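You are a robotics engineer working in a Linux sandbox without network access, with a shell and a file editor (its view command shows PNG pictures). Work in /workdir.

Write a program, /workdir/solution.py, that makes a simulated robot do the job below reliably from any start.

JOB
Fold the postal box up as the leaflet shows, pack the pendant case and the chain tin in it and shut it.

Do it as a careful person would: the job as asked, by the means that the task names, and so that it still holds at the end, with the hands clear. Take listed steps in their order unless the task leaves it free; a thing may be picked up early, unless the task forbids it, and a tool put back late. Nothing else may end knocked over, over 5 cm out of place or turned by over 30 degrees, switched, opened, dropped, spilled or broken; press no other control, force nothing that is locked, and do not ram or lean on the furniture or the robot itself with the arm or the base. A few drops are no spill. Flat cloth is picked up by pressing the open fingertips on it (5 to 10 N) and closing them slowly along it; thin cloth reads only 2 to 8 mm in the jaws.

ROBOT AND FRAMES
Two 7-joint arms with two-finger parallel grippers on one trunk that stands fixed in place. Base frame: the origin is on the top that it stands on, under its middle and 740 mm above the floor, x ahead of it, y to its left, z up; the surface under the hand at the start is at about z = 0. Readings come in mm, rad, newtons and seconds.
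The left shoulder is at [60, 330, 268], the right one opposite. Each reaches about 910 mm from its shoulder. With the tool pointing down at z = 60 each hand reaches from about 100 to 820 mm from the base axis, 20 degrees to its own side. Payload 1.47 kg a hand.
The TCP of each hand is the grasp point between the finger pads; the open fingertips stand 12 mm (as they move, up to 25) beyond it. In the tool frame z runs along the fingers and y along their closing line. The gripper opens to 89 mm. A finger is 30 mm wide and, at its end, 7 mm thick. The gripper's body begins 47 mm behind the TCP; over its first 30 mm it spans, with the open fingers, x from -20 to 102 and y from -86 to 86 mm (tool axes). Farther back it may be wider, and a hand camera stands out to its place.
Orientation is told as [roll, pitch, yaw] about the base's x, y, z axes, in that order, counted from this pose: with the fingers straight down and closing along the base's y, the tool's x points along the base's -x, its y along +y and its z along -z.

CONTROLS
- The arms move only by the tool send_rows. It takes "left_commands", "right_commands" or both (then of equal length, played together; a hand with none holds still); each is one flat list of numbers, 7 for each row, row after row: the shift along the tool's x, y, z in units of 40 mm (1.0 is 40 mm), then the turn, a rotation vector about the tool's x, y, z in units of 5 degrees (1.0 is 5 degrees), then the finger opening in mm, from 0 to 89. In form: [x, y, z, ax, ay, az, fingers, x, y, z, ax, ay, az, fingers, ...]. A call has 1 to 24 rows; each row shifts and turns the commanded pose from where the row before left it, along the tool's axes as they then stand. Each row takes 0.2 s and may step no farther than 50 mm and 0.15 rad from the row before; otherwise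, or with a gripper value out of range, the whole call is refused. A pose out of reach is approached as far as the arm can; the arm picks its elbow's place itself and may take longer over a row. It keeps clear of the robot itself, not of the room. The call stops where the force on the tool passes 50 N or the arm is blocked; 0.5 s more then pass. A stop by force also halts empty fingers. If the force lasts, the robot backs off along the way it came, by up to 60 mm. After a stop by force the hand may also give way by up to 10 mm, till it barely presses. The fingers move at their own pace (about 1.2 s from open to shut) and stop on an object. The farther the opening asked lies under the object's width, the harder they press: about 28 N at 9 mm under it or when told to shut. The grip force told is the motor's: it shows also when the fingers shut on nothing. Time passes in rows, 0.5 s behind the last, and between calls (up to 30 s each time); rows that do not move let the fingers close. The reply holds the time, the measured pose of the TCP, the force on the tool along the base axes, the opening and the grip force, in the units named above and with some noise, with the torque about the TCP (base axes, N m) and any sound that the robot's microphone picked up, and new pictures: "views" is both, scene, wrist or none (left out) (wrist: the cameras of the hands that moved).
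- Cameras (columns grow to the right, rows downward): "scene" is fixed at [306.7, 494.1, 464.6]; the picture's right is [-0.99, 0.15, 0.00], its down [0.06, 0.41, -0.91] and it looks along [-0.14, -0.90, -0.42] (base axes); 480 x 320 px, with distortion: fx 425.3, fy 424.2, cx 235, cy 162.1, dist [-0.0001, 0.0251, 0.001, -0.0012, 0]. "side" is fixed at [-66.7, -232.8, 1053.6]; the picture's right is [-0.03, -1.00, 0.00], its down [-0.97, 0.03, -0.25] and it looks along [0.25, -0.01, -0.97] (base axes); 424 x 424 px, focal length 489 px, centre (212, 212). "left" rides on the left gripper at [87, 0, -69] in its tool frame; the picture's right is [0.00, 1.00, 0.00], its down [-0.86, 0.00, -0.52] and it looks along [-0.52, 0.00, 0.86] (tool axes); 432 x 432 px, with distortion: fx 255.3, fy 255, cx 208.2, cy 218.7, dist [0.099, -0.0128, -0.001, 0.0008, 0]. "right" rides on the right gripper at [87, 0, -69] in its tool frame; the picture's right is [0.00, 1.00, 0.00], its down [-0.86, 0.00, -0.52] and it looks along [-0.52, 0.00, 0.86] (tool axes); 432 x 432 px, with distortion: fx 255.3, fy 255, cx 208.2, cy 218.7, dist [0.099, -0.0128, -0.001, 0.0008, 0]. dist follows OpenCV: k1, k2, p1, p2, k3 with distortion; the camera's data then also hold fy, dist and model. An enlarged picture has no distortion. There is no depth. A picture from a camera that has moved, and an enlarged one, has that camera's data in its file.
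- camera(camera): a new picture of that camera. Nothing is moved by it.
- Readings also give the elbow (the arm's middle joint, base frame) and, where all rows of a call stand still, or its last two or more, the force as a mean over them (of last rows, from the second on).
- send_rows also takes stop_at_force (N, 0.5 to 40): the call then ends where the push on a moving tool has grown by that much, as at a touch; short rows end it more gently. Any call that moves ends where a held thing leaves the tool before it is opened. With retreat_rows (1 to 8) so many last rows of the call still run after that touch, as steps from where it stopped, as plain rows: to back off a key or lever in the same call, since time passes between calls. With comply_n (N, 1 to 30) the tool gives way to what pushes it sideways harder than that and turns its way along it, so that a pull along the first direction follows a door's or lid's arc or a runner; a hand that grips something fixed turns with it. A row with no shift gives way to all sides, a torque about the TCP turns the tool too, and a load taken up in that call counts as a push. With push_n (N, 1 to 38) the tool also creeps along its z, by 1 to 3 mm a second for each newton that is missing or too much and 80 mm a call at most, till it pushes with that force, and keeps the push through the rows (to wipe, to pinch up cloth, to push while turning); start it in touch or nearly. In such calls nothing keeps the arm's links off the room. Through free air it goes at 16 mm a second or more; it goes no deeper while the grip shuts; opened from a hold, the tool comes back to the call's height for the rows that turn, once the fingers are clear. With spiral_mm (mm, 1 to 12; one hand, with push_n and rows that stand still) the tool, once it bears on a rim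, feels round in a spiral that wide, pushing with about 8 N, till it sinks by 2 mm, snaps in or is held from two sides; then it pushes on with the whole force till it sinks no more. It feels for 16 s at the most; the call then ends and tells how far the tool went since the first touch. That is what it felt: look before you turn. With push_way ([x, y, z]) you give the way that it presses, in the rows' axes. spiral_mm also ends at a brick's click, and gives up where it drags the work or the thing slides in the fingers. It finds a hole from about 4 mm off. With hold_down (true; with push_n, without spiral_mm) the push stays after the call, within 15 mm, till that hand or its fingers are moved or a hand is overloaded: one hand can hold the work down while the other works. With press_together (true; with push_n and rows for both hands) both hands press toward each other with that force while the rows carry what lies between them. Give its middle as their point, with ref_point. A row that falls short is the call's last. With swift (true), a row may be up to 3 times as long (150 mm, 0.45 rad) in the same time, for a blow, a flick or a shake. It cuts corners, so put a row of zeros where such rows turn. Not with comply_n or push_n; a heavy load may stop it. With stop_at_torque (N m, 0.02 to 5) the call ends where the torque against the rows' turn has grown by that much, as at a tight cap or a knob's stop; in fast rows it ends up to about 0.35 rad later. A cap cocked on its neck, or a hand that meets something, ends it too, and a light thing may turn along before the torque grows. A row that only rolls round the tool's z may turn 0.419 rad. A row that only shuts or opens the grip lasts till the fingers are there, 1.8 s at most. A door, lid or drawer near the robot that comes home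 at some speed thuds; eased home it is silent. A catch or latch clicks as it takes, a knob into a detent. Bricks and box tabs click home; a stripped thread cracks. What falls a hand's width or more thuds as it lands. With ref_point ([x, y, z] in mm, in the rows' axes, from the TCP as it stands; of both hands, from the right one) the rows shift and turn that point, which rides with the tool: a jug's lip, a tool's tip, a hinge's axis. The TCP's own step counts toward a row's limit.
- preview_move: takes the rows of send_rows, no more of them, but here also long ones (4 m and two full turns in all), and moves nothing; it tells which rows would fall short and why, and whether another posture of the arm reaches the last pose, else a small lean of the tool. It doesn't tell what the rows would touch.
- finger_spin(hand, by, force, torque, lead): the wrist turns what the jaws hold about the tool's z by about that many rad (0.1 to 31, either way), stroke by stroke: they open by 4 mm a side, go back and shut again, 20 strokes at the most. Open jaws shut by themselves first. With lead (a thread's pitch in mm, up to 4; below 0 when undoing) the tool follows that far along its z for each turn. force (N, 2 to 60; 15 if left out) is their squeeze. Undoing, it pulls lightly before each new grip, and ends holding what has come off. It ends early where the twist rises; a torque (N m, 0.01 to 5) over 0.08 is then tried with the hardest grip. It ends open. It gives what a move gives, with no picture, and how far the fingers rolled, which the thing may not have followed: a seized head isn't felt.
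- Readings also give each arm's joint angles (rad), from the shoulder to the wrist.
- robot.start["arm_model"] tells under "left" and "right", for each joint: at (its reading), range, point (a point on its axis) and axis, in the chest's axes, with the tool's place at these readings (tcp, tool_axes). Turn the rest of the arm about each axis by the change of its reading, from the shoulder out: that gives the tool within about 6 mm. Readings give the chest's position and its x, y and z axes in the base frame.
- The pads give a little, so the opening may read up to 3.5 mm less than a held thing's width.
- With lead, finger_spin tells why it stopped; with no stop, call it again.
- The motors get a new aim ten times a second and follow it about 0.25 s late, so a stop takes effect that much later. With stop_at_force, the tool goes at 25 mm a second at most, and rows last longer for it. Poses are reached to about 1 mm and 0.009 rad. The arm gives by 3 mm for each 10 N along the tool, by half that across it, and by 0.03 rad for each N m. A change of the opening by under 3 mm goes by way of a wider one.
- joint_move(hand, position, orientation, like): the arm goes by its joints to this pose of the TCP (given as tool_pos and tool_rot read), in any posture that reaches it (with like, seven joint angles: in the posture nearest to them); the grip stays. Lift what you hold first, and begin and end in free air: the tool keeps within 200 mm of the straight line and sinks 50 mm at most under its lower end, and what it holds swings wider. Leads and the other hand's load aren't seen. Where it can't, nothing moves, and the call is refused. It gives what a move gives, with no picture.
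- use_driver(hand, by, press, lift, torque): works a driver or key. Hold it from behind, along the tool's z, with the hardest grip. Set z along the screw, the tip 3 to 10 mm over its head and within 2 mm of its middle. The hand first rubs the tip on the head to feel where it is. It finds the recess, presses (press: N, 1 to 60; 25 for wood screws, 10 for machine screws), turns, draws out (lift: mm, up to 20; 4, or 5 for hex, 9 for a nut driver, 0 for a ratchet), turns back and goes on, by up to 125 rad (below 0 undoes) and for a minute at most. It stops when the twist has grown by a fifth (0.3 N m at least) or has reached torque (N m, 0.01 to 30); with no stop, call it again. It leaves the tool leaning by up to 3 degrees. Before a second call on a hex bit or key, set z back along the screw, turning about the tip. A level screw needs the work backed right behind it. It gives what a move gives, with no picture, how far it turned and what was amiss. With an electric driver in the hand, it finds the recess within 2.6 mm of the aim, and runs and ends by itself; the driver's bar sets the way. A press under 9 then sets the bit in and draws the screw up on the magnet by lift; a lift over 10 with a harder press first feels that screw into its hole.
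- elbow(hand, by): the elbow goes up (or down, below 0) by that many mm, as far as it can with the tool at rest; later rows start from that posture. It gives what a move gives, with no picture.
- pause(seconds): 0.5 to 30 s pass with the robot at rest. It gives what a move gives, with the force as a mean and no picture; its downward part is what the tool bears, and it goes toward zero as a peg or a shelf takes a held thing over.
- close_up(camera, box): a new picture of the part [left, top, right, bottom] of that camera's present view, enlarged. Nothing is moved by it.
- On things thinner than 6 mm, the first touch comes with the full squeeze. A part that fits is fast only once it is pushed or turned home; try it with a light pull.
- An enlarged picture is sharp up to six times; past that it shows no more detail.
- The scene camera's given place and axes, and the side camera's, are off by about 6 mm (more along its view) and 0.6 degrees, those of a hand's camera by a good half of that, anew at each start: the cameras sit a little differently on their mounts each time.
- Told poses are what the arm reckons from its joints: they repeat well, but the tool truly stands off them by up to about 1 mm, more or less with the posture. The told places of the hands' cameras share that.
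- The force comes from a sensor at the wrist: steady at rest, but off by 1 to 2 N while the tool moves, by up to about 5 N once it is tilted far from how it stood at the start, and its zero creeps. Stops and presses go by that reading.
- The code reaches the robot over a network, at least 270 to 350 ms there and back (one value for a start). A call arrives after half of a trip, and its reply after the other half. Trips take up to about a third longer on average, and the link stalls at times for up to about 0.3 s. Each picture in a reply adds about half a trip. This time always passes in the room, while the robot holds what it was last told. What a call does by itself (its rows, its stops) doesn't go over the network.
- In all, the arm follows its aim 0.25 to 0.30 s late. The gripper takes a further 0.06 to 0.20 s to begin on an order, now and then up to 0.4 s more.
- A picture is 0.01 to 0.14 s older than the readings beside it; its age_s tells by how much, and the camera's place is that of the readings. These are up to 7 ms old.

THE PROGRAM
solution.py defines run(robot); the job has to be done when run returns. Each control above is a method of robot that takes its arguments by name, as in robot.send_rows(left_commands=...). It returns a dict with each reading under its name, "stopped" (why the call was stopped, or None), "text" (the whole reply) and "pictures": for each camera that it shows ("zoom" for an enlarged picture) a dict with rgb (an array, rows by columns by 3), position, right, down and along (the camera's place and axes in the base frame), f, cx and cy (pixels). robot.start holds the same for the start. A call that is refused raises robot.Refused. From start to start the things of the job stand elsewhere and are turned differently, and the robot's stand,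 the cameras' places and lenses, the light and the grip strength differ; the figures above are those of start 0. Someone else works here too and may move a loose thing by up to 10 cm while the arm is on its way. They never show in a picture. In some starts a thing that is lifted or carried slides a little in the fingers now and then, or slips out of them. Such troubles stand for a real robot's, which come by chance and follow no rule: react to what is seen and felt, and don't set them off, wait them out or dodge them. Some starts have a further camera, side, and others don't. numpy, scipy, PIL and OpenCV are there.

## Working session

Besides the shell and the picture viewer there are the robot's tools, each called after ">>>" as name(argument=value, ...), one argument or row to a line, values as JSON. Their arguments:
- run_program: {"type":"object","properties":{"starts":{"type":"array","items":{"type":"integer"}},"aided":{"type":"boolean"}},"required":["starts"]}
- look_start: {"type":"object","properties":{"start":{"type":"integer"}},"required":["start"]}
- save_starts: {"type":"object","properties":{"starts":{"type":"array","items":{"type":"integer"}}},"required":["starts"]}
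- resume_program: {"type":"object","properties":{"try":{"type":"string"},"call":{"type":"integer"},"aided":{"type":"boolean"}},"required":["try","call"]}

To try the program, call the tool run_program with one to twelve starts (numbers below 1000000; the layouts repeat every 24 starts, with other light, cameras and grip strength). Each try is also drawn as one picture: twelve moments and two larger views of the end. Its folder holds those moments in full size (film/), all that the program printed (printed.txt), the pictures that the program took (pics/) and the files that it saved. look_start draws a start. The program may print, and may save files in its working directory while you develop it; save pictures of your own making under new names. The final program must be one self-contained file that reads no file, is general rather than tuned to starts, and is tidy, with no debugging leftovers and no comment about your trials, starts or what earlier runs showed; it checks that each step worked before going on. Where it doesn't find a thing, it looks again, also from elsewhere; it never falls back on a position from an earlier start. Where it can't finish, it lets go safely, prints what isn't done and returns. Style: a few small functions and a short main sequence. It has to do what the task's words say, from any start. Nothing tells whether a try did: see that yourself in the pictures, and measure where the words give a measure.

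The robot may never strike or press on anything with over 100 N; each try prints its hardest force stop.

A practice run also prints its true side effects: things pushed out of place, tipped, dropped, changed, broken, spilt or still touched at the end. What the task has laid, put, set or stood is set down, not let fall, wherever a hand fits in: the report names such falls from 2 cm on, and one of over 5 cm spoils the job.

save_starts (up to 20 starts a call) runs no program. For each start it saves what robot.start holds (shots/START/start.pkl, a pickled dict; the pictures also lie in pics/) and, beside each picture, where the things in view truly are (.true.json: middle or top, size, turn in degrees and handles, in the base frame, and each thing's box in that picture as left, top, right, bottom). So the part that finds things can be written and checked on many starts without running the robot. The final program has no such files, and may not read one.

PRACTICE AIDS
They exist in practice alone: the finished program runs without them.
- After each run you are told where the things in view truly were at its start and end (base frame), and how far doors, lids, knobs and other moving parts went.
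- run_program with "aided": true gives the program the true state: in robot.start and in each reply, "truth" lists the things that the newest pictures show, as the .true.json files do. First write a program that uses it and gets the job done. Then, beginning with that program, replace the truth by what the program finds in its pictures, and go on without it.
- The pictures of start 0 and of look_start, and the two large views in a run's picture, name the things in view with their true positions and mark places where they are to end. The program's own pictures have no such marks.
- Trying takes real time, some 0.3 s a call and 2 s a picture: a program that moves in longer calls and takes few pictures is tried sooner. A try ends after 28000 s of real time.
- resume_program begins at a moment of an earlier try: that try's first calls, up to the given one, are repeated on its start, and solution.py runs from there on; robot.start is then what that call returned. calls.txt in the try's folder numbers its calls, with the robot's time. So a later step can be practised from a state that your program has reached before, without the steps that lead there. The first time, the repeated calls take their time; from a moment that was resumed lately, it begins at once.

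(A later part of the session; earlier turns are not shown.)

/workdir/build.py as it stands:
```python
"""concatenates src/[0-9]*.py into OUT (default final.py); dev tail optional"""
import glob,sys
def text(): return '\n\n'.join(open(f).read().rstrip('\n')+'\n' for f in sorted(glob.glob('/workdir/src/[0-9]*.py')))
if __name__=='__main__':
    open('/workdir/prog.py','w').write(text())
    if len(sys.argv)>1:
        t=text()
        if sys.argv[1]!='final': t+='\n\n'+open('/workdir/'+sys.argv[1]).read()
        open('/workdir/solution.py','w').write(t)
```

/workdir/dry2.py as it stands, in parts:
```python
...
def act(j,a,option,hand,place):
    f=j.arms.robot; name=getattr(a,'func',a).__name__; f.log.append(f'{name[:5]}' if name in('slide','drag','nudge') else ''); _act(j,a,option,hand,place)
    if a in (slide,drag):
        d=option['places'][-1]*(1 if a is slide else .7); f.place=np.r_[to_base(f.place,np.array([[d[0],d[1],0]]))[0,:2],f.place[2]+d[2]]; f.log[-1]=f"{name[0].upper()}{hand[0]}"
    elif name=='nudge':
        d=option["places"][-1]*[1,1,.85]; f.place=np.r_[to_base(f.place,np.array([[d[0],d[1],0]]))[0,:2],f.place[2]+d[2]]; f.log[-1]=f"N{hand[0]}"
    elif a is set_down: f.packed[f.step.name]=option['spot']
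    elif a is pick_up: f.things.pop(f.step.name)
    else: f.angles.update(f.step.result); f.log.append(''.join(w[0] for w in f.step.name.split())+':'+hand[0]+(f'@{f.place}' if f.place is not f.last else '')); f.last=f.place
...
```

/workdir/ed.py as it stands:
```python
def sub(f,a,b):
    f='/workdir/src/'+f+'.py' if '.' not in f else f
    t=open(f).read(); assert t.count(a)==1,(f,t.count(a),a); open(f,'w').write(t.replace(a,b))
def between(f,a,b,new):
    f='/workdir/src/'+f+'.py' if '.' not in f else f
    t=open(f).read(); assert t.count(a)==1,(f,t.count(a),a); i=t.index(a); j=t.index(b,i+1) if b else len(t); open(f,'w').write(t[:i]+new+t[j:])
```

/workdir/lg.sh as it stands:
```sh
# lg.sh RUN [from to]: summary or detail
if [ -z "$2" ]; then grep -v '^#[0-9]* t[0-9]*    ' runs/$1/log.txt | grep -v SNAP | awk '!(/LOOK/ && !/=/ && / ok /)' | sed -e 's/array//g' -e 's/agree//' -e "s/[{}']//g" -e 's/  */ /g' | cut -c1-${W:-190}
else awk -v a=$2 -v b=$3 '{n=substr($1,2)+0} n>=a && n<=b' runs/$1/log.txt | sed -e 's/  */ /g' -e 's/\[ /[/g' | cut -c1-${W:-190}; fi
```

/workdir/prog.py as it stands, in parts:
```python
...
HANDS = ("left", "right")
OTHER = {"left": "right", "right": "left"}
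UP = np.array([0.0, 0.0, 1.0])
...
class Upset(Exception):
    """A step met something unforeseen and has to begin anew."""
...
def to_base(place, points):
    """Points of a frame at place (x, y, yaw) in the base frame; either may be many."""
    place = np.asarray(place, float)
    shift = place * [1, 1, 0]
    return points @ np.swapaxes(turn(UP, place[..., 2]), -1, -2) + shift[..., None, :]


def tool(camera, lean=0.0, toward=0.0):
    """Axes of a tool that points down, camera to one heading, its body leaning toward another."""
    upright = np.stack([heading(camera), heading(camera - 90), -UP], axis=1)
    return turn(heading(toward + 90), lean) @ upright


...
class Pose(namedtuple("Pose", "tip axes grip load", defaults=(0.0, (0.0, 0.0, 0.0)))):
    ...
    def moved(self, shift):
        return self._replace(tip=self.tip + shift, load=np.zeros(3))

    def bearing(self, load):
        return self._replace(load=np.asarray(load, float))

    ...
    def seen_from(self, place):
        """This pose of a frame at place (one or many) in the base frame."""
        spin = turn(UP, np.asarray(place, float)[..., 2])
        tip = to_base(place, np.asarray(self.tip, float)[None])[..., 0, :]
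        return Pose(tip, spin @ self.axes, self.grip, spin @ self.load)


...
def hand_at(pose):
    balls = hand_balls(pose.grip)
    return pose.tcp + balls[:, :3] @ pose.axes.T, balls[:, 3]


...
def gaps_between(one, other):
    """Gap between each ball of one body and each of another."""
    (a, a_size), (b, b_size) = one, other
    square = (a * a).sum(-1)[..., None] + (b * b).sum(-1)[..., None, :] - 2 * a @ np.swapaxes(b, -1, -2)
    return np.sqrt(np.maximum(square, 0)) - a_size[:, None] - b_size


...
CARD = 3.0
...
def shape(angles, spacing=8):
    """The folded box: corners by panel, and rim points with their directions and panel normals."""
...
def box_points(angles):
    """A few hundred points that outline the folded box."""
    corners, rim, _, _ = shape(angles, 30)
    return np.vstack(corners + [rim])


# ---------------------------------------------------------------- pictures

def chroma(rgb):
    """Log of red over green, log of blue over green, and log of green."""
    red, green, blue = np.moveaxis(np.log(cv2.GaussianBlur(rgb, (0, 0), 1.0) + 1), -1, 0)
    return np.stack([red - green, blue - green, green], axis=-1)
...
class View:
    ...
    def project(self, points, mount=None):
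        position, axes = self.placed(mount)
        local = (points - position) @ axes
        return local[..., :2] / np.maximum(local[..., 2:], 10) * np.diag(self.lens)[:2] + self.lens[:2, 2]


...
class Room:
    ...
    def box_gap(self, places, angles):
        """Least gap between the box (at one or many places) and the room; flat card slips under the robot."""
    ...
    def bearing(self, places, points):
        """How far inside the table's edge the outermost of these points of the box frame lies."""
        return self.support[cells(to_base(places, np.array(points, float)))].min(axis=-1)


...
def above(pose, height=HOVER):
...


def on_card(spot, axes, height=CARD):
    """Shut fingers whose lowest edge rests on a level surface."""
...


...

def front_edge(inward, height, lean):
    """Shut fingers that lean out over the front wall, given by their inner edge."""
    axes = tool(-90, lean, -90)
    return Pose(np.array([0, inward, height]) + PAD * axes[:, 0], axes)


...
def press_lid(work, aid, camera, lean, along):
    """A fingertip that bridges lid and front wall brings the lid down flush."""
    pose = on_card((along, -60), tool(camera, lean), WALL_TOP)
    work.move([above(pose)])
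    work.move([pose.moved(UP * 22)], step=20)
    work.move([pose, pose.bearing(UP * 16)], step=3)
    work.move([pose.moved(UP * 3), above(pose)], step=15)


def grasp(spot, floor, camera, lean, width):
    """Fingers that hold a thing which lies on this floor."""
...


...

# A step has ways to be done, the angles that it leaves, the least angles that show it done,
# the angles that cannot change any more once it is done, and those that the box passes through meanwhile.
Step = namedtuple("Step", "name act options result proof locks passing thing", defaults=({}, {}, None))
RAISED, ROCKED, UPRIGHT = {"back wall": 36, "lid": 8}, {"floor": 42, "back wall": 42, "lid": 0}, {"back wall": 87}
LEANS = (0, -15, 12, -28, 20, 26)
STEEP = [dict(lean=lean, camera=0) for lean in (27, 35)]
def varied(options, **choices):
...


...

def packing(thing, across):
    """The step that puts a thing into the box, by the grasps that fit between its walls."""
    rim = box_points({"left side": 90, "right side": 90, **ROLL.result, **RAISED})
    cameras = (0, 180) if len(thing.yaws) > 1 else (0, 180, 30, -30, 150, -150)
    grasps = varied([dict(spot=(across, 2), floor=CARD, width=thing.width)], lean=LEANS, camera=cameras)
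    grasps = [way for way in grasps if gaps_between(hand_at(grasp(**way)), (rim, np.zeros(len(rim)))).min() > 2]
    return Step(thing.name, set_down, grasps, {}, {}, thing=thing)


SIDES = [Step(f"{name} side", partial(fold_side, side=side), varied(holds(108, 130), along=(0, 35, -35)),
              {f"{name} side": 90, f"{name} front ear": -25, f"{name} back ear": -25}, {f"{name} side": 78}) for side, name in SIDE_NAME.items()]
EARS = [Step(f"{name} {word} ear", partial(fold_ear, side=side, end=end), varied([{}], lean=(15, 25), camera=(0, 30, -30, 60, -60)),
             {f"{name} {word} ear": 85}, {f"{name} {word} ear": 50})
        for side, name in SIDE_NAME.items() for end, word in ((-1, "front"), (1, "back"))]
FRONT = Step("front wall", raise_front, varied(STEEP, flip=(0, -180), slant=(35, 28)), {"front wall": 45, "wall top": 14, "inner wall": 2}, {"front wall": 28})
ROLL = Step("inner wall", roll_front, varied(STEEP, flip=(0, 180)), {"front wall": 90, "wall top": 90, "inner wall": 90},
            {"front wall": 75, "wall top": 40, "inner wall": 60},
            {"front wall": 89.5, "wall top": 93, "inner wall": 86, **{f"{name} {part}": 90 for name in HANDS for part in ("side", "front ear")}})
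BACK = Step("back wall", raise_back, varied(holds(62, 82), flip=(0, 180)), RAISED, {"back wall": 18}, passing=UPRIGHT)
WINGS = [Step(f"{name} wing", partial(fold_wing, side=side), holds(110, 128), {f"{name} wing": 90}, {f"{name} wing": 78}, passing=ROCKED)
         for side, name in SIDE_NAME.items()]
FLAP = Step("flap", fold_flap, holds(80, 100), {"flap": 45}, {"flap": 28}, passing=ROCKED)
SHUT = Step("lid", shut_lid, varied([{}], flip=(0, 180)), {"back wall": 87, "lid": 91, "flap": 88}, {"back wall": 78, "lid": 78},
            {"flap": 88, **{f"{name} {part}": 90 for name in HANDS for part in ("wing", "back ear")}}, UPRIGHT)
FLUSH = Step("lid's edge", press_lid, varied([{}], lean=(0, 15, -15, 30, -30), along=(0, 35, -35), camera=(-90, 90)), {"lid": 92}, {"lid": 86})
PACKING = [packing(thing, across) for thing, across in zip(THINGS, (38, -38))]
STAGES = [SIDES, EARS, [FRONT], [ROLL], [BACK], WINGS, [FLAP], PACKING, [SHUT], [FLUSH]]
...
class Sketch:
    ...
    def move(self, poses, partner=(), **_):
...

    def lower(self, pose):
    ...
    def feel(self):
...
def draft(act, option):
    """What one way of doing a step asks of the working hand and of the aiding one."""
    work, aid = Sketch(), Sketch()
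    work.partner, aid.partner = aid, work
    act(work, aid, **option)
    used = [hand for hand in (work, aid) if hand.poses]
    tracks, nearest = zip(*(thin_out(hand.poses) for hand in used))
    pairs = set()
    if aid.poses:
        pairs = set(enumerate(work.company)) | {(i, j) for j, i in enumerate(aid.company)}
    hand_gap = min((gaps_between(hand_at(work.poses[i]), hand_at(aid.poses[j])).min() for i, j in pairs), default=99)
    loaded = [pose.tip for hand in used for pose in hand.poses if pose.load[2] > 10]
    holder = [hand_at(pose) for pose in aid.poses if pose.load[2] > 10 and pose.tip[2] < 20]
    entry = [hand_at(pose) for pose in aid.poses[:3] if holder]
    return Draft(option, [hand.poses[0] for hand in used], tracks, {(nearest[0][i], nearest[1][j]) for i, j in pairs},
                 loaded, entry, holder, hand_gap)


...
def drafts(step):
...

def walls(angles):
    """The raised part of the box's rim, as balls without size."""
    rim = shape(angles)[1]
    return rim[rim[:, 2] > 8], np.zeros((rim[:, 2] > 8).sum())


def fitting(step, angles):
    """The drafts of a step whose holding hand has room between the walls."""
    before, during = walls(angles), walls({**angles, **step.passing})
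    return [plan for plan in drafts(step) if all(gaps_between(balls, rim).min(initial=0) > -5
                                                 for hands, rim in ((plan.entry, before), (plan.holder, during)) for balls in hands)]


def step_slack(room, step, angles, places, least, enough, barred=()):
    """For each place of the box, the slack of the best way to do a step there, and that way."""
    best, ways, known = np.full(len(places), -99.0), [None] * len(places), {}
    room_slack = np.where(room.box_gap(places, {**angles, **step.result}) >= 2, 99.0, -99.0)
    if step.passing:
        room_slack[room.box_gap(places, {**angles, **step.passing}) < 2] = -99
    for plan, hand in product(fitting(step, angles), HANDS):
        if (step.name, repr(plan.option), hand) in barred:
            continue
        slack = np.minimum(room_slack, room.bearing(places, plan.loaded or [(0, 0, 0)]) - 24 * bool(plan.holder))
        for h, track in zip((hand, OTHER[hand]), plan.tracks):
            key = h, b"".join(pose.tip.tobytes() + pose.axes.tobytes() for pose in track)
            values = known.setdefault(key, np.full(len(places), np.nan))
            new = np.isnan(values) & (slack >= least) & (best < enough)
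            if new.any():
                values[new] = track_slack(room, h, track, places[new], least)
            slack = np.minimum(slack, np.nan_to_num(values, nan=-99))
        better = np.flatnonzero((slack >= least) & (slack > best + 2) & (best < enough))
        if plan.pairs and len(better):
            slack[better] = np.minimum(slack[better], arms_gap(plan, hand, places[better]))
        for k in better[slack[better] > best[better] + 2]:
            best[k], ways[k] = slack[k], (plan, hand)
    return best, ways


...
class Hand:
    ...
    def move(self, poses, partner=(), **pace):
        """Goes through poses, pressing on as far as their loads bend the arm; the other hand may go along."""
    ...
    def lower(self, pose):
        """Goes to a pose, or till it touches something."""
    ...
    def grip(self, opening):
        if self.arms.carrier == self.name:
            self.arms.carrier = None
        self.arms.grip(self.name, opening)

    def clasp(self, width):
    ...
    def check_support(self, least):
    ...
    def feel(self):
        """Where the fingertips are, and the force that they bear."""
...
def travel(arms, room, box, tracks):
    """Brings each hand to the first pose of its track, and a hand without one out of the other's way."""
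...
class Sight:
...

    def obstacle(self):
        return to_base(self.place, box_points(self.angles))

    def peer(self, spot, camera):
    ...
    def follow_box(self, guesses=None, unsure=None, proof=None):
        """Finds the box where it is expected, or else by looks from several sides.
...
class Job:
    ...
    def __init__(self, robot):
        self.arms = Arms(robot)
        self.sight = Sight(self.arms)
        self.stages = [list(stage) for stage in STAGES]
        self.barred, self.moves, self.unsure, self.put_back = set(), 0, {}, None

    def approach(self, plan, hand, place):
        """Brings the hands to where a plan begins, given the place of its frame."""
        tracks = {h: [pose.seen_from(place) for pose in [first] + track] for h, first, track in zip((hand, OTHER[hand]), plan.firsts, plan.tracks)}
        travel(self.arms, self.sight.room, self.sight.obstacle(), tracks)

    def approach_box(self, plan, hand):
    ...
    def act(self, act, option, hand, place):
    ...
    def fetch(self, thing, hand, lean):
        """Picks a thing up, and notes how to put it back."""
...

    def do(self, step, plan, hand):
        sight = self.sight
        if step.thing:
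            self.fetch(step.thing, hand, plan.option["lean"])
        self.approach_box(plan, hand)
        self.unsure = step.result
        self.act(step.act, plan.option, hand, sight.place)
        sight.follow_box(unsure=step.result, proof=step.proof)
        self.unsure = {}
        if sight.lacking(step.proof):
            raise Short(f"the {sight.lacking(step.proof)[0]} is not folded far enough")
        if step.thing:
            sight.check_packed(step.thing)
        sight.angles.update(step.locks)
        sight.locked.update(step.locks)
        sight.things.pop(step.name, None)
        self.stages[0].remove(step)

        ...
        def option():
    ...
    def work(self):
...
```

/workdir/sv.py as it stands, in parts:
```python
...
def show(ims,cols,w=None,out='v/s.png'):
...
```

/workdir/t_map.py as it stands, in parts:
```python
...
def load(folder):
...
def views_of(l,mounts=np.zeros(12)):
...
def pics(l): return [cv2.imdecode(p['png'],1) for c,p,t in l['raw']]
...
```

```bash
cd /workdir; ls runs/047_start68 | grep -v snap; sed -n '35,36p' runs/047_start68/calls.txt | cut -c1-300; ./lg.sh 047_start61 | grep -n -i 'raise_back' ; ./lg.sh 047_start61 328 335; cat t_map.py | head -30
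```

```text
calls.txt
film
film.png
log.txt
looks.pkl
pics
printed.txt
room.pkl
solution.py
35 73.0 s send_rows
36 75.9 s send_rows
30:#334 t668 ACT raise_back right lean: 25, toward: 85, distance: 82, camera: 0, flip: 180
33:#356 t706 ACT raise_back right lean: 22, toward: -45, distance: 62, camera: 0, flip: 180
#328 t654 LOOK 2 ok [186.5 89.4 558.3] err [0.3 -1.5 -0. ] agree 154 2 
#328 t654 SNAP ['back wall']
#329 t658 se l [-207.1 -185.1 249.9] F[0.5 -0.3 -0.3] g0.0 e0 
#330 t660 se r [2. -67. 113.8] F[0.1 -0. -0.2] g29.6 e1 q3=0.5 
#331 t663 jo r [0. 292.2 118.6] F[-0.2 0.3 -0.1] g29.6 e365 
#332 t668 jo l [-0.3 -10.5 115.2] F[0.4 -0.3 -0.3] g0.0 e310 
#334 t668 LOOK 2 ok [188.5 88.3 558.3] err [-1.3 0.1 0. ] agree 101 1 
#334 t668 ACT raise_back {} right {'lean': 25, 'toward': 85, 'distance': 82, 'camera': 0, 'flip': 180}
#335 t670 se l [0.1 -10.2 114.9] F[0.6 -0.3 -0.5] g0.0 e0 
import pickle,sys,glob
from prog import *
from sv import show
def load(folder):
    out=[]; f=open(folder+'/looks.pkl','rb')
    while True:
        try: out.append(pickle.load(f))
        except EOFError: return out
def views_of(l,mounts=np.zeros(12)):
    return [View(c,{**p,'rgb':cv2.imdecode(p['png'],1)},t,mounts.reshape(2,6)[HANDS.index(c)]) for c,p,t in l['raw']]
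def pics(l): return [cv2.imdecode(p['png'],1) for c,p,t in l['raw']]
def room_of(folder):
    r=Room.__new__(Room); r.__dict__.update(pickle.load(open(folder+'/room.pkl','rb'))); return r
def room_pic(r):
    im=np.zeros(GRID.shape[:2]+(3,),np.uint8); im[r.support>0]=(40,140,60); im[r.fixed[0][1]<0]=(230,200,0); im[r.fixed[1][1]<0]=(220,40,40); im[r.loose[0][1]<0]=(160,110,50); im[fixture_gap(GRID)<0]=255
    for x in range(-400,760,100): im[int((x+400)/4),::4]=128
    for y in range(-900,900,100): im[::4,int((y+900)/4)]=128
    return np.ascontiguousarray(im[::-1,::-1])
if __name__=='__main__':
    folder=glob.glob('runs/'+sys.argv[1])[0]; L=load(folder)
    show(pics(L[0])+[room_pic(room_of(folder))],4,330)
```

```bash
cd /workdir; cat > t_fit.py <<'E'
from prog import *
import prog
A={}
for st in STAGES:
    for s in st:
        others={k:v for o in st if o is not s for k,v in o.result.items()}
        a={**A,**others}
        if drafts(s)[0].holder:
            def w2(angles):
                rim=shape(angles)[1]; rim=rim[rim[:,2]>8]; rim=np.vstack([rim,rim*[1,1,.7]]); return rim,np.zeros(len(rim))
            def gap(plan,w):
                b,d=w(a),w({**a,**s.passing})
                return min(gaps_between(balls,rim).min(initial=99) for hands,rim in((plan.entry,b),(plan.holder,d)) for balls in hands)
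            G=[(gap(p,walls),gap(p,w2),p.option) for p in drafts(s)]
            print(s.name,len(G),'old ok',sum(g[0]>-5 for g in G),'new ok',sum(g[1]>-5 for g in G),'new>0',sum(g[1]>0 for g in G))
            seen=set()
            for g in G:
                o={k:v for k,v in g[2].items() if k not in('along','flip','slant')}
                if g[0]>-5 and g[1]<1 and repr(o) not in seen and o['camera']>=0 and 'left' not in s.name: seen.add(repr(o)); print('   ',round(g[0]),round(g[1]),*o.values())
    for s in st: A.update(s.result)
E
OMP_NUM_THREADS=1 python3 t_fit.py
```

```text
right side 210 old ok 109 new ok 103 new>0 61
    -2 -2 22 45 108 45
    -4 -4 22 45 108 90
    -4 -4 22 -45 108 90
    -1 -1 20 0 108 130
    -1 -1 25 85 130 45
    -3 -3 25 -85 130 45
    -3 -3 0 0 130 90
    -2 -5 32 0 130 90
    -5 -5 25 85 130 130
    -5 -5 25 85 130 90
    -5 -5 25 -85 130 90
left side 210 old ok 109 new ok 103 new>0 61
front wall 8 old ok 8 new ok 8 new>0 4
    -2 -2 35 0
inner wall 4 old ok 4 new ok 4 new>0 2
    -2 -2 35 0
back wall 196 old ok 136 new ok 132 new>0 120
    0 0 25 85 62 45
    -5 -5 32 0 62 45
    0 0 20 0 62 90
    11 -8 25 -85 62 130
    0 0 22 45 82 45
    -2 -2 22 -45 82 130
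right wing 66 old ok 44 new ok 44 new>0 23
    -2 -2 20 0 110 45
    0 0 22 -45 110 45
    -4 -4 20 0 110 130
    -4 -4 22 45 110 130
    -4 -4 32 0 128 0
    -3 -3 20 0 128 45
    0 0 22 45 128 45
    -5 -5 20 0 128 90
    -3 -3 22 45 128 90
    -3 -3 22 -45 128 90
    -3 -3 20 0 128 130
    -1 -1 22 -45 128 130
    1 1 25 85 128 130
left wing 66 old ok 44 new ok 44 new>0 23
flap 80 old ok 74 new ok 74 new>0 64
    1 1 20 0 80 45
    -2 -2 32 0 80 45
    -3 -3 20 0 100 45
    0 0 22 -45 100 45
    2 -4 32 0 100 45
    0 0 22 45 100 130
```

```bash
cd /workdir; cat > e1.py <<'E'
from ed import *
# walls moves to the box part
sub('6_plan','''def walls(angles):
    """The raised part of the box's rim, as balls without size."""
    rim = shape(angles)[1]
    return rim[rim[:, 2] > 8], np.zeros((rim[:, 2] > 8).sum())


''','')
sub('2_box','''    return np.vstack(corners + [rim])
''','''    return np.vstack(corners + [rim])


def walls(angles):
    """The raised part of the box's rim, as balls without size."""
    rim = shape(angles)[1]
    return rim[rim[:, 2] > 8], np.zeros((rim[:, 2] > 8).sum())
''')
sub('6_plan','''    entry = [hand_at(pose) for pose in aid.poses[:3] if holder]
''','''    entry = [hand_at(pose.moved(UP * height)) for pose in aid.poses[:3] for height in (0, 15, 30) if holder]
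''')
sub('5_steps','''def front_edge(inward''','''def on_floor(across, camera, lean, toward):
    return on_card((across, 36), tool(camera, lean, toward))


def level(work, aid, **touching):
    """A fingertip on its floor brings the box, which may have stayed rocked back, down flat again."""
    pose = on_floor(**touching)
    work.move([above(pose, 150)])
    work.move([pose.moved(UP * 45)], step=20)
    work.lower(pose.moved(UP * 2))
    work.move([above(pose, 150)], step=25)


def front_edge(inward''')
sub('5_steps','''# A step has ways to be done, the angles that it leaves, the least angles that show it done,
# the angles that cannot change any more once it is done, and those that the box passes through meanwhile.
Step = namedtuple("Step", "name act options result proof locks passing thing", defaults=({}, {}, None))
RAISED, ROCKED, UPRIGHT = {"back wall": 36, "lid": 8}, {"floor": 42, "back wall": 42, "lid": 0}, {"back wall": 87}
''','''# A step has ways to be done, the angles that it leaves, the least angles that show it done, the angles that
# cannot change any more once it is done, those that the box passes through meanwhile, and maybe a step
# that has to follow at once, or a thing to be fetched for it.
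Step = namedtuple("Step", "name act options result proof locks passing sequel thing", defaults=({}, {}, {}, {}, None, None))
RAISED, ROCKED, UPRIGHT = {"back wall": 36, "lid": 8}, {"floor": 42, "back wall": 42, "lid": 0}, {"back wall": 87}
TRAY = {"left side": 90, "right side": 90, "front wall": 90, "wall top": 90, "inner wall": 90, **RAISED,
        **{f"{name} {end} ear": 90 for name in HANDS for end in ("front", "back")}}
''')
between('5_steps','def packing(thing, across):','SIDES = [','''def packing(thing, across):
    """The step that puts a thing into the box, by the grasps that fit between its walls."""
    cameras, rim = (0, 180) if len(thing.yaws) > 1 else (0, 180, 30, -30, 150, -150), walls(TRAY)
    grasps = varied([dict(spot=(across, 2), floor=CARD, width=thing.width)], lean=LEANS, camera=cameras)
    return Step(thing.name, set_down, [way for way in grasps if gaps_between(hand_at(grasp(**way)), rim).min() > 2], thing=thing)


def levelling():
    """The step that sets the box level, by the touches that fit between its walls as it comes down."""
    leans = [dict(lean=lean, toward=toward) for lean, toward in ((12, 90), (0, 90), (26, 90), (20, 45), (20, 135))]
    ways = varied(leans, across=(0, 35, -35), camera=range(-180, 180, 45))
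    for tilt, height in (36, 110), (36, 70), (36, 28), (18, 13), (0, 2):
        rim = walls({**TRAY, "floor": tilt})
        ways = [way for way in ways if gaps_between(hand_at(on_floor(**way).moved(UP * height)), rim).min() > 3]
    return Step("floor", level, ways)


LEVEL = levelling()
''')
sub('5_steps','''{f"{name} wing": 78}, passing=ROCKED)''','''{f"{name} wing": 78},
              passing=ROCKED, sequel=LEVEL)''')
sub('5_steps','''{"flap": 28}, passing=ROCKED)''','''{"flap": 28}, passing=ROCKED, sequel=LEVEL)''')
sub('6_plan','''        room_slack[room.box_gap(places, {**angles, **step.passing}) < 2] = -99
''','''        room_slack[room.box_gap(places, {**angles, **step.passing}) < 2] = -99
    if step.sequel:
        room_slack = np.minimum(room_slack, step_slack(room, step.sequel, angles, places, least, enough)[0])
''')
sub('9_job','''        self.barred, self.moves, self.unsure, self.put_back = set(), 0, {}, None

    def approach(self, plan, hand, place):
        """Brings the hands to where a plan begins, given the place of its frame."""
        tracks = {h: [pose.seen_from(place) for pose in [first] + track] for h, first, track in zip((hand, OTHER[hand]), plan.firsts, plan.tracks)}
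        travel(self.arms, self.sight.room, self.sight.obstacle(), tracks)
''','''        self.barred, self.moves, self.unsure, self.put_back, self.sequel = set(), 0, {}, None, None

    def approach(self, plan, hand, place, states=({},)):
        """Brings the hands to where a plan begins, given the place of its frame and the states that the box may be in."""
        tracks = {h: [pose.seen_from(place) for pose in [first] + track] for h, first, track in zip((hand, OTHER[hand]), plan.firsts, plan.tracks)}
        travel(self.arms, self.sight.room, np.vstack([self.sight.obstacle(state) for state in states]), tracks)
''')
sub('9_job','''    def obstacle(self):
        return to_base(self.place, box_points(self.angles))
''','''    def obstacle(self, changes=None):
        return to_base(self.place, box_points({**self.angles, **(changes or {})}))
''')
sub('9_job','''    def do(self, step, plan, hand):
        sight = self.sight
        if step.thing:
            self.fetch(step.thing, hand, plan.option["lean"])
        self.approach_box(plan, hand)
        self.unsure = step.result
        self.act(step.act, plan.option, hand, sight.place)
        sight.follow_box''','''    def settle(self):
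        """Sets the box level if the last step may have left it rocked back."""
        if self.sequel:
            plan, hand = self.sequel
            self.approach(plan, hand, self.sight.place, (self.unsure, {**self.unsure, **ROCKED, "floor": 34}))
            self.act(level, plan.option, hand, self.sight.place)
            self.sequel = None

    def do(self, step, plan, hand):
        sight = self.sight
        sequel = step.sequel and step_slack(sight.room, step.sequel, sight.angles, sight.place[None], 3, 25)[1][0]
        if step.thing:
            self.fetch(step.thing, hand, plan.option["lean"])
        self.approach_box(plan, hand)
        self.unsure, self.sequel = step.result, sequel
        self.act(step.act, plan.option, hand, sight.place)
        self.settle()
        sight.follow_box''')
sub('9_job','''        self.arms.carrier = None
        self.sight.follow_box(unsure=self.unsure)''','''        self.arms.carrier = None
        self.settle()
        self.sight.follow_box(unsure=self.unsure)''')
sub('dry2.py',"    elif a is pick_up:","    elif a is level: f.log.append('L'+hand[0])\n    elif a is pick_up:")
E
python3 e1.py; python3 build.py tail.py; cat > t_fit.py <<'E'
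from prog import *
A={}
for st in STAGES:
    for s in st:
        others={k:v for o in st if o is not s for k,v in o.result.items()}
        print(s.name,len(drafts(s)),len(fitting(s,{**A,**others})),end='; ')
    for s in st: A.update(s.result)
print(); print(len(LEVEL.options)); 
import collections; print(collections.Counter((o['lean'],o['toward'],o['across']) for o in LEVEL.options)); print(collections.Counter((o['camera']) for o in LEVEL.options))
print([o.option for o in fitting(SIDES[1],SIDES[0].result) if o.option['lean']==32 and o.option['along']==0])
E
OMP_NUM_THREADS=1 python3 t_fit.py
```

```text
right side 210 105; left side 210 105; right front ear 10 10; right back ear 10 10; left front ear 10 10; left back ear 10 10; front wall 8 8; inner wall 4 4; back wall 196 136; right wing 66 44; left wing 66 44; flap 80 74; pendant case 10 10; chain tin 21 21; lid 2 2; lid's edge 30 30; 
21
Counter({(12, 90, 0): 6, (26, 90, 0): 4, (20, 45, 0): 3, (20, 135, 0): 3, (20, 135, 35): 2, (20, 45, -35): 2, (0, 90, 0): 1})
Counter({-180: 4, 0: 4, 90: 4, -90: 3, -135: 2, -45: 2, 45: 1, 135: 1})
[{'lean': 32, 'toward': 0, 'distance': 108, 'camera': 0, 'along': 0}, {'lean': 32, 'toward': 0, 'distance': 130, 'camera': 90, 'along': 0}, {'lean': 32, 'toward': 0, 'distance': 130, 'camera': -90, 'along': 0}]
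```

```bash
cd /workdir; cat > e1.py <<'E'
from ed import *
sub('6_plan','min(initial=0) > -5','min(initial=0) > -4')
sub('5_steps','(36, 110), (36, 70), (36, 28), (18, 13), (0, 2):','(34, 110), (34, 70), (34, 26), (17, 12), (0, 2):')
sub('5_steps','rim).min() > 3]','rim).min() > 0]')
E
python3 e1.py; python3 build.py tail.py; OMP_NUM_THREADS=1 python3 t_fit.py; cat > t_l2.py <<'E'
from t_map import *
np.set_printoptions(precision=1,suppress=True,linewidth=200)
L=[l for l in load('runs/047_start69') if 'ok' in l and l['n']>=718]
for l in L: print(l['n'],l['ok'],l['place'],{k:round(v,1) for k,v in l['angles'].items() if k in('lid','back wall','flap')},{k:round(v,1) for k,v in l['before'][0].items() if k in('lid','back wall','flap')},l['unsure'])
ims=[]
for l in L[:4]:
    vs=views_of(l,l['before'][1])
    for v,im in list(zip(vs,pics(l)))[-2:]:
        im=cv2.undistort(im,v.lens,np.array(l['raw'][0][1]['dist']))
        for P in shape(l['angles'])[0]: cv2.polylines(im,[np.round(v.project(to_base(l['place'],P))).astype(np.int32)],True,(255,0,0),1)
        ims.append(im)
show(ims,4,400)
E
OMP_NUM_THREADS=1 python3 t_l2.py
```

```text
right side 210 95; left side 210 95; right front ear 10 10; right back ear 10 10; left front ear 10 10; left back ear 10 10; front wall 8 8; inner wall 4 4; back wall 196 132; right wing 66 41; left wing 66 41; flap 80 74; pendant case 10 10; chain tin 21 21; lid 2 2; lid's edge 30 30; 
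38
Counter({(12, 90, 0): 8, (26, 90, 0): 6, (20, 45, 0): 6, (20, 135, 0): 6, (20, 135, 35): 3, (20, 45, -35): 3, (0, 90, 0): 2, (12, 90, 35): 2, (12, 90, -35): 2})
Counter({-90: 9, 90: 9, -180: 4, 0: 4, -135: 3, -45: 3, 45: 3, 135: 3})
[{'lean': 32, 'toward': 0, 'distance': 108, 'camera': 0, 'along': 0}]
718 True [ 286.9   93.8 2161.5] {'back wall': np.float64(87.2), 'lid': np.float64(91.3), 'flap': np.float64(88.0)} {'back wall': np.float64(33.1), 'lid': 0, 'flap': np.float64(50.5)} {'back wall': 87, 'lid': 91, 'flap': 88}
723 True [ 286.7   94.4 2161.1] {'back wall': np.float64(88.2), 'lid': np.float64(88.6), 'flap': 88} {'back wall': np.float64(87.2), 'lid': np.float64(91.3), 'flap': 88} None
730 False [ 286.7   94.4 2161.1] {'back wall': np.float64(88.2), 'lid': np.float64(88.6), 'flap': 88} {'back wall': np.float64(88.2), 'lid': np.float64(88.6), 'flap': 88} {'lid': 92}
735 True [ 285.8   93.4 2160.9] {'back wall': np.float64(86.8), 'lid': np.float64(85.3), 'flap': 88} {'back wall': np.float64(88.2), 'lid': np.float64(88.6), 'flap': 88} {'lid': 92}
740 True [ 285.8   93.8 2160.9] {'back wall': np.float64(87.2), 'lid': np.float64(84.7), 'flap': 88} {'back wall': np.float64(88.2), 'lid': np.float64(88.6), 'flap': 88} {'lid': 92}
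742 True [ 285.6   93.9 2161. ] {'back wall': np.float64(86.7), 'lid': np.float64(84.8), 'flap': 88} {'back wall': np.float64(87.2), 'lid': np.float64(84.7), 'flap': 88} {}
746 True [ 285.4   93.6 2161.1] {'back wall': np.float64(86.9), 'lid': np.float64(83.2), 'flap': 88} {'back wall': np.float64(86.7), 'lid': np.float64(84.8), 'flap': 88} None
753 False [ 285.4   93.6 2161.1] {'back wall': np.float64(86.9), 'lid': np.float64(83.2), 'flap': 88} {'back wall': np.float64(86.9), 'lid': np.float64(83.2), 'flap': 88} {'lid': 92}
758 True [ 285.9   93.6 2161. ] {'back wall': np.float64(87.0), 'lid': np.float64(85.4), 'flap': 88} {'back wall': np.float64(86.9), 'lid': np.float64(83.2), 'flap': 88} {'lid': 92}
763 True [ 285.7   93.8 2160.9] {'back wall': np.float64(87.1), 'lid': np.float64(84.8), 'flap': 88} {'back wall': np.float64(86.9), 'lid': np.float64(83.2), 'flap': 88} {'lid': 92}
```

View /workdir/v/s.png

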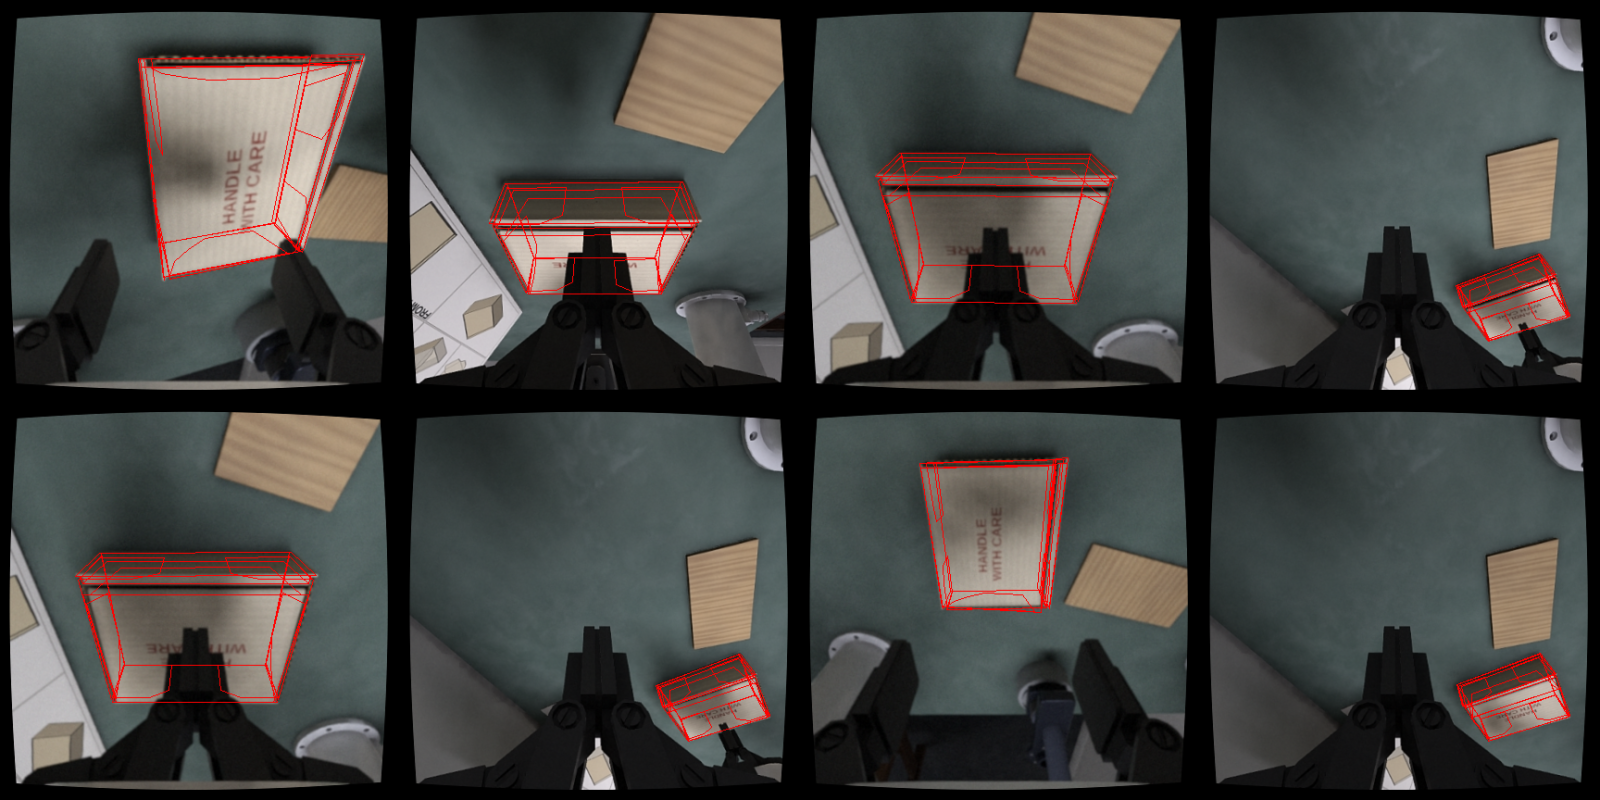

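```bash
cd /workdir; cat > e1.py <<'E'
from ed import *
sub('5_steps','''    work.move([pose, pose.bearing(UP * 16)], step=3)
''','''    work.move([pose, pose.bearing(UP * 16)], step=3)
    work.check_support(5)
    if work.feel()[0][2] > pose.tip[2] + 4:
        raise Upset("the lid does not go down")
''')
sub('5_steps','{"lid": 92}, {"lid": 86})','{"lid": 92}, {"lid": 70})')
E
python3 e1.py; python3 build.py tail.py; ./lg.sh 047_start69 723 730
export OMP_NUM_THREADS=1 OPENBLAS_NUM_THREADS=1; timeout 560 python3 dry2.py -v 7 13 2>&1 | cut -c1-700
```

```text
#723 t1458 LOOK 2 ok [286.7 94.4 2161.1] err [0.6 2.6 0.4] agree 143 6 
#723 t1458 ACT press_lid {} left {'lean': 0, 'along': 0, 'camera': -90}
#724 t1460 se l [-0.1 -59.8 114.6] F[-0.6 0.9 -1. ] g0.0 e1 
#725 t1462 se l [0.5 -60.1 76.2] F[-0.8 0.9 -1.3] g0.0 e1 
#726 t1465 se l [0.3 -59.7 53. ] F[-0.2 2. 13.9] g0.0 e8 
#727 t1467 se l [0. -59.9 115.2] F[-0.6 1. -1.1] g0.0 e0 
#730 t1467 LOOK 2 FAIL [286.7 94.4 2161.1] err [nan nan nan] agree lid=89/93
7: cpu 89 sim 834 calls 433 rs:r@[186. 140. -53.] Sr ls:r@[ 447. -301.  -9.] lbe:l lfe:r rfe:r Sr rbe:l@[307. 121.  6.] fw:r iw:r bw:l Sr lw:r@[ 507. -100. 149.] Ll rw:l Ll f:r Ll Sr l:r@[368. 21. 186.] le:l
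   tight {('reach', 'rows'): (-63, '')}
13: cpu 133 sim 856 calls 461 Dr Dr Dr rs:l@[239. 31. 75.] ls:r rbe:r Sr lfe:l@[258. 110. 105.] lbe:l rfe:l fw:l Sr iw:l@[218. 149. 113.] Sr bw:r@[199. 109. 195.] rw:l Ll lw:l Ll f:r Ll Sr l:l@[ 259. -412. 353.] le:r
```

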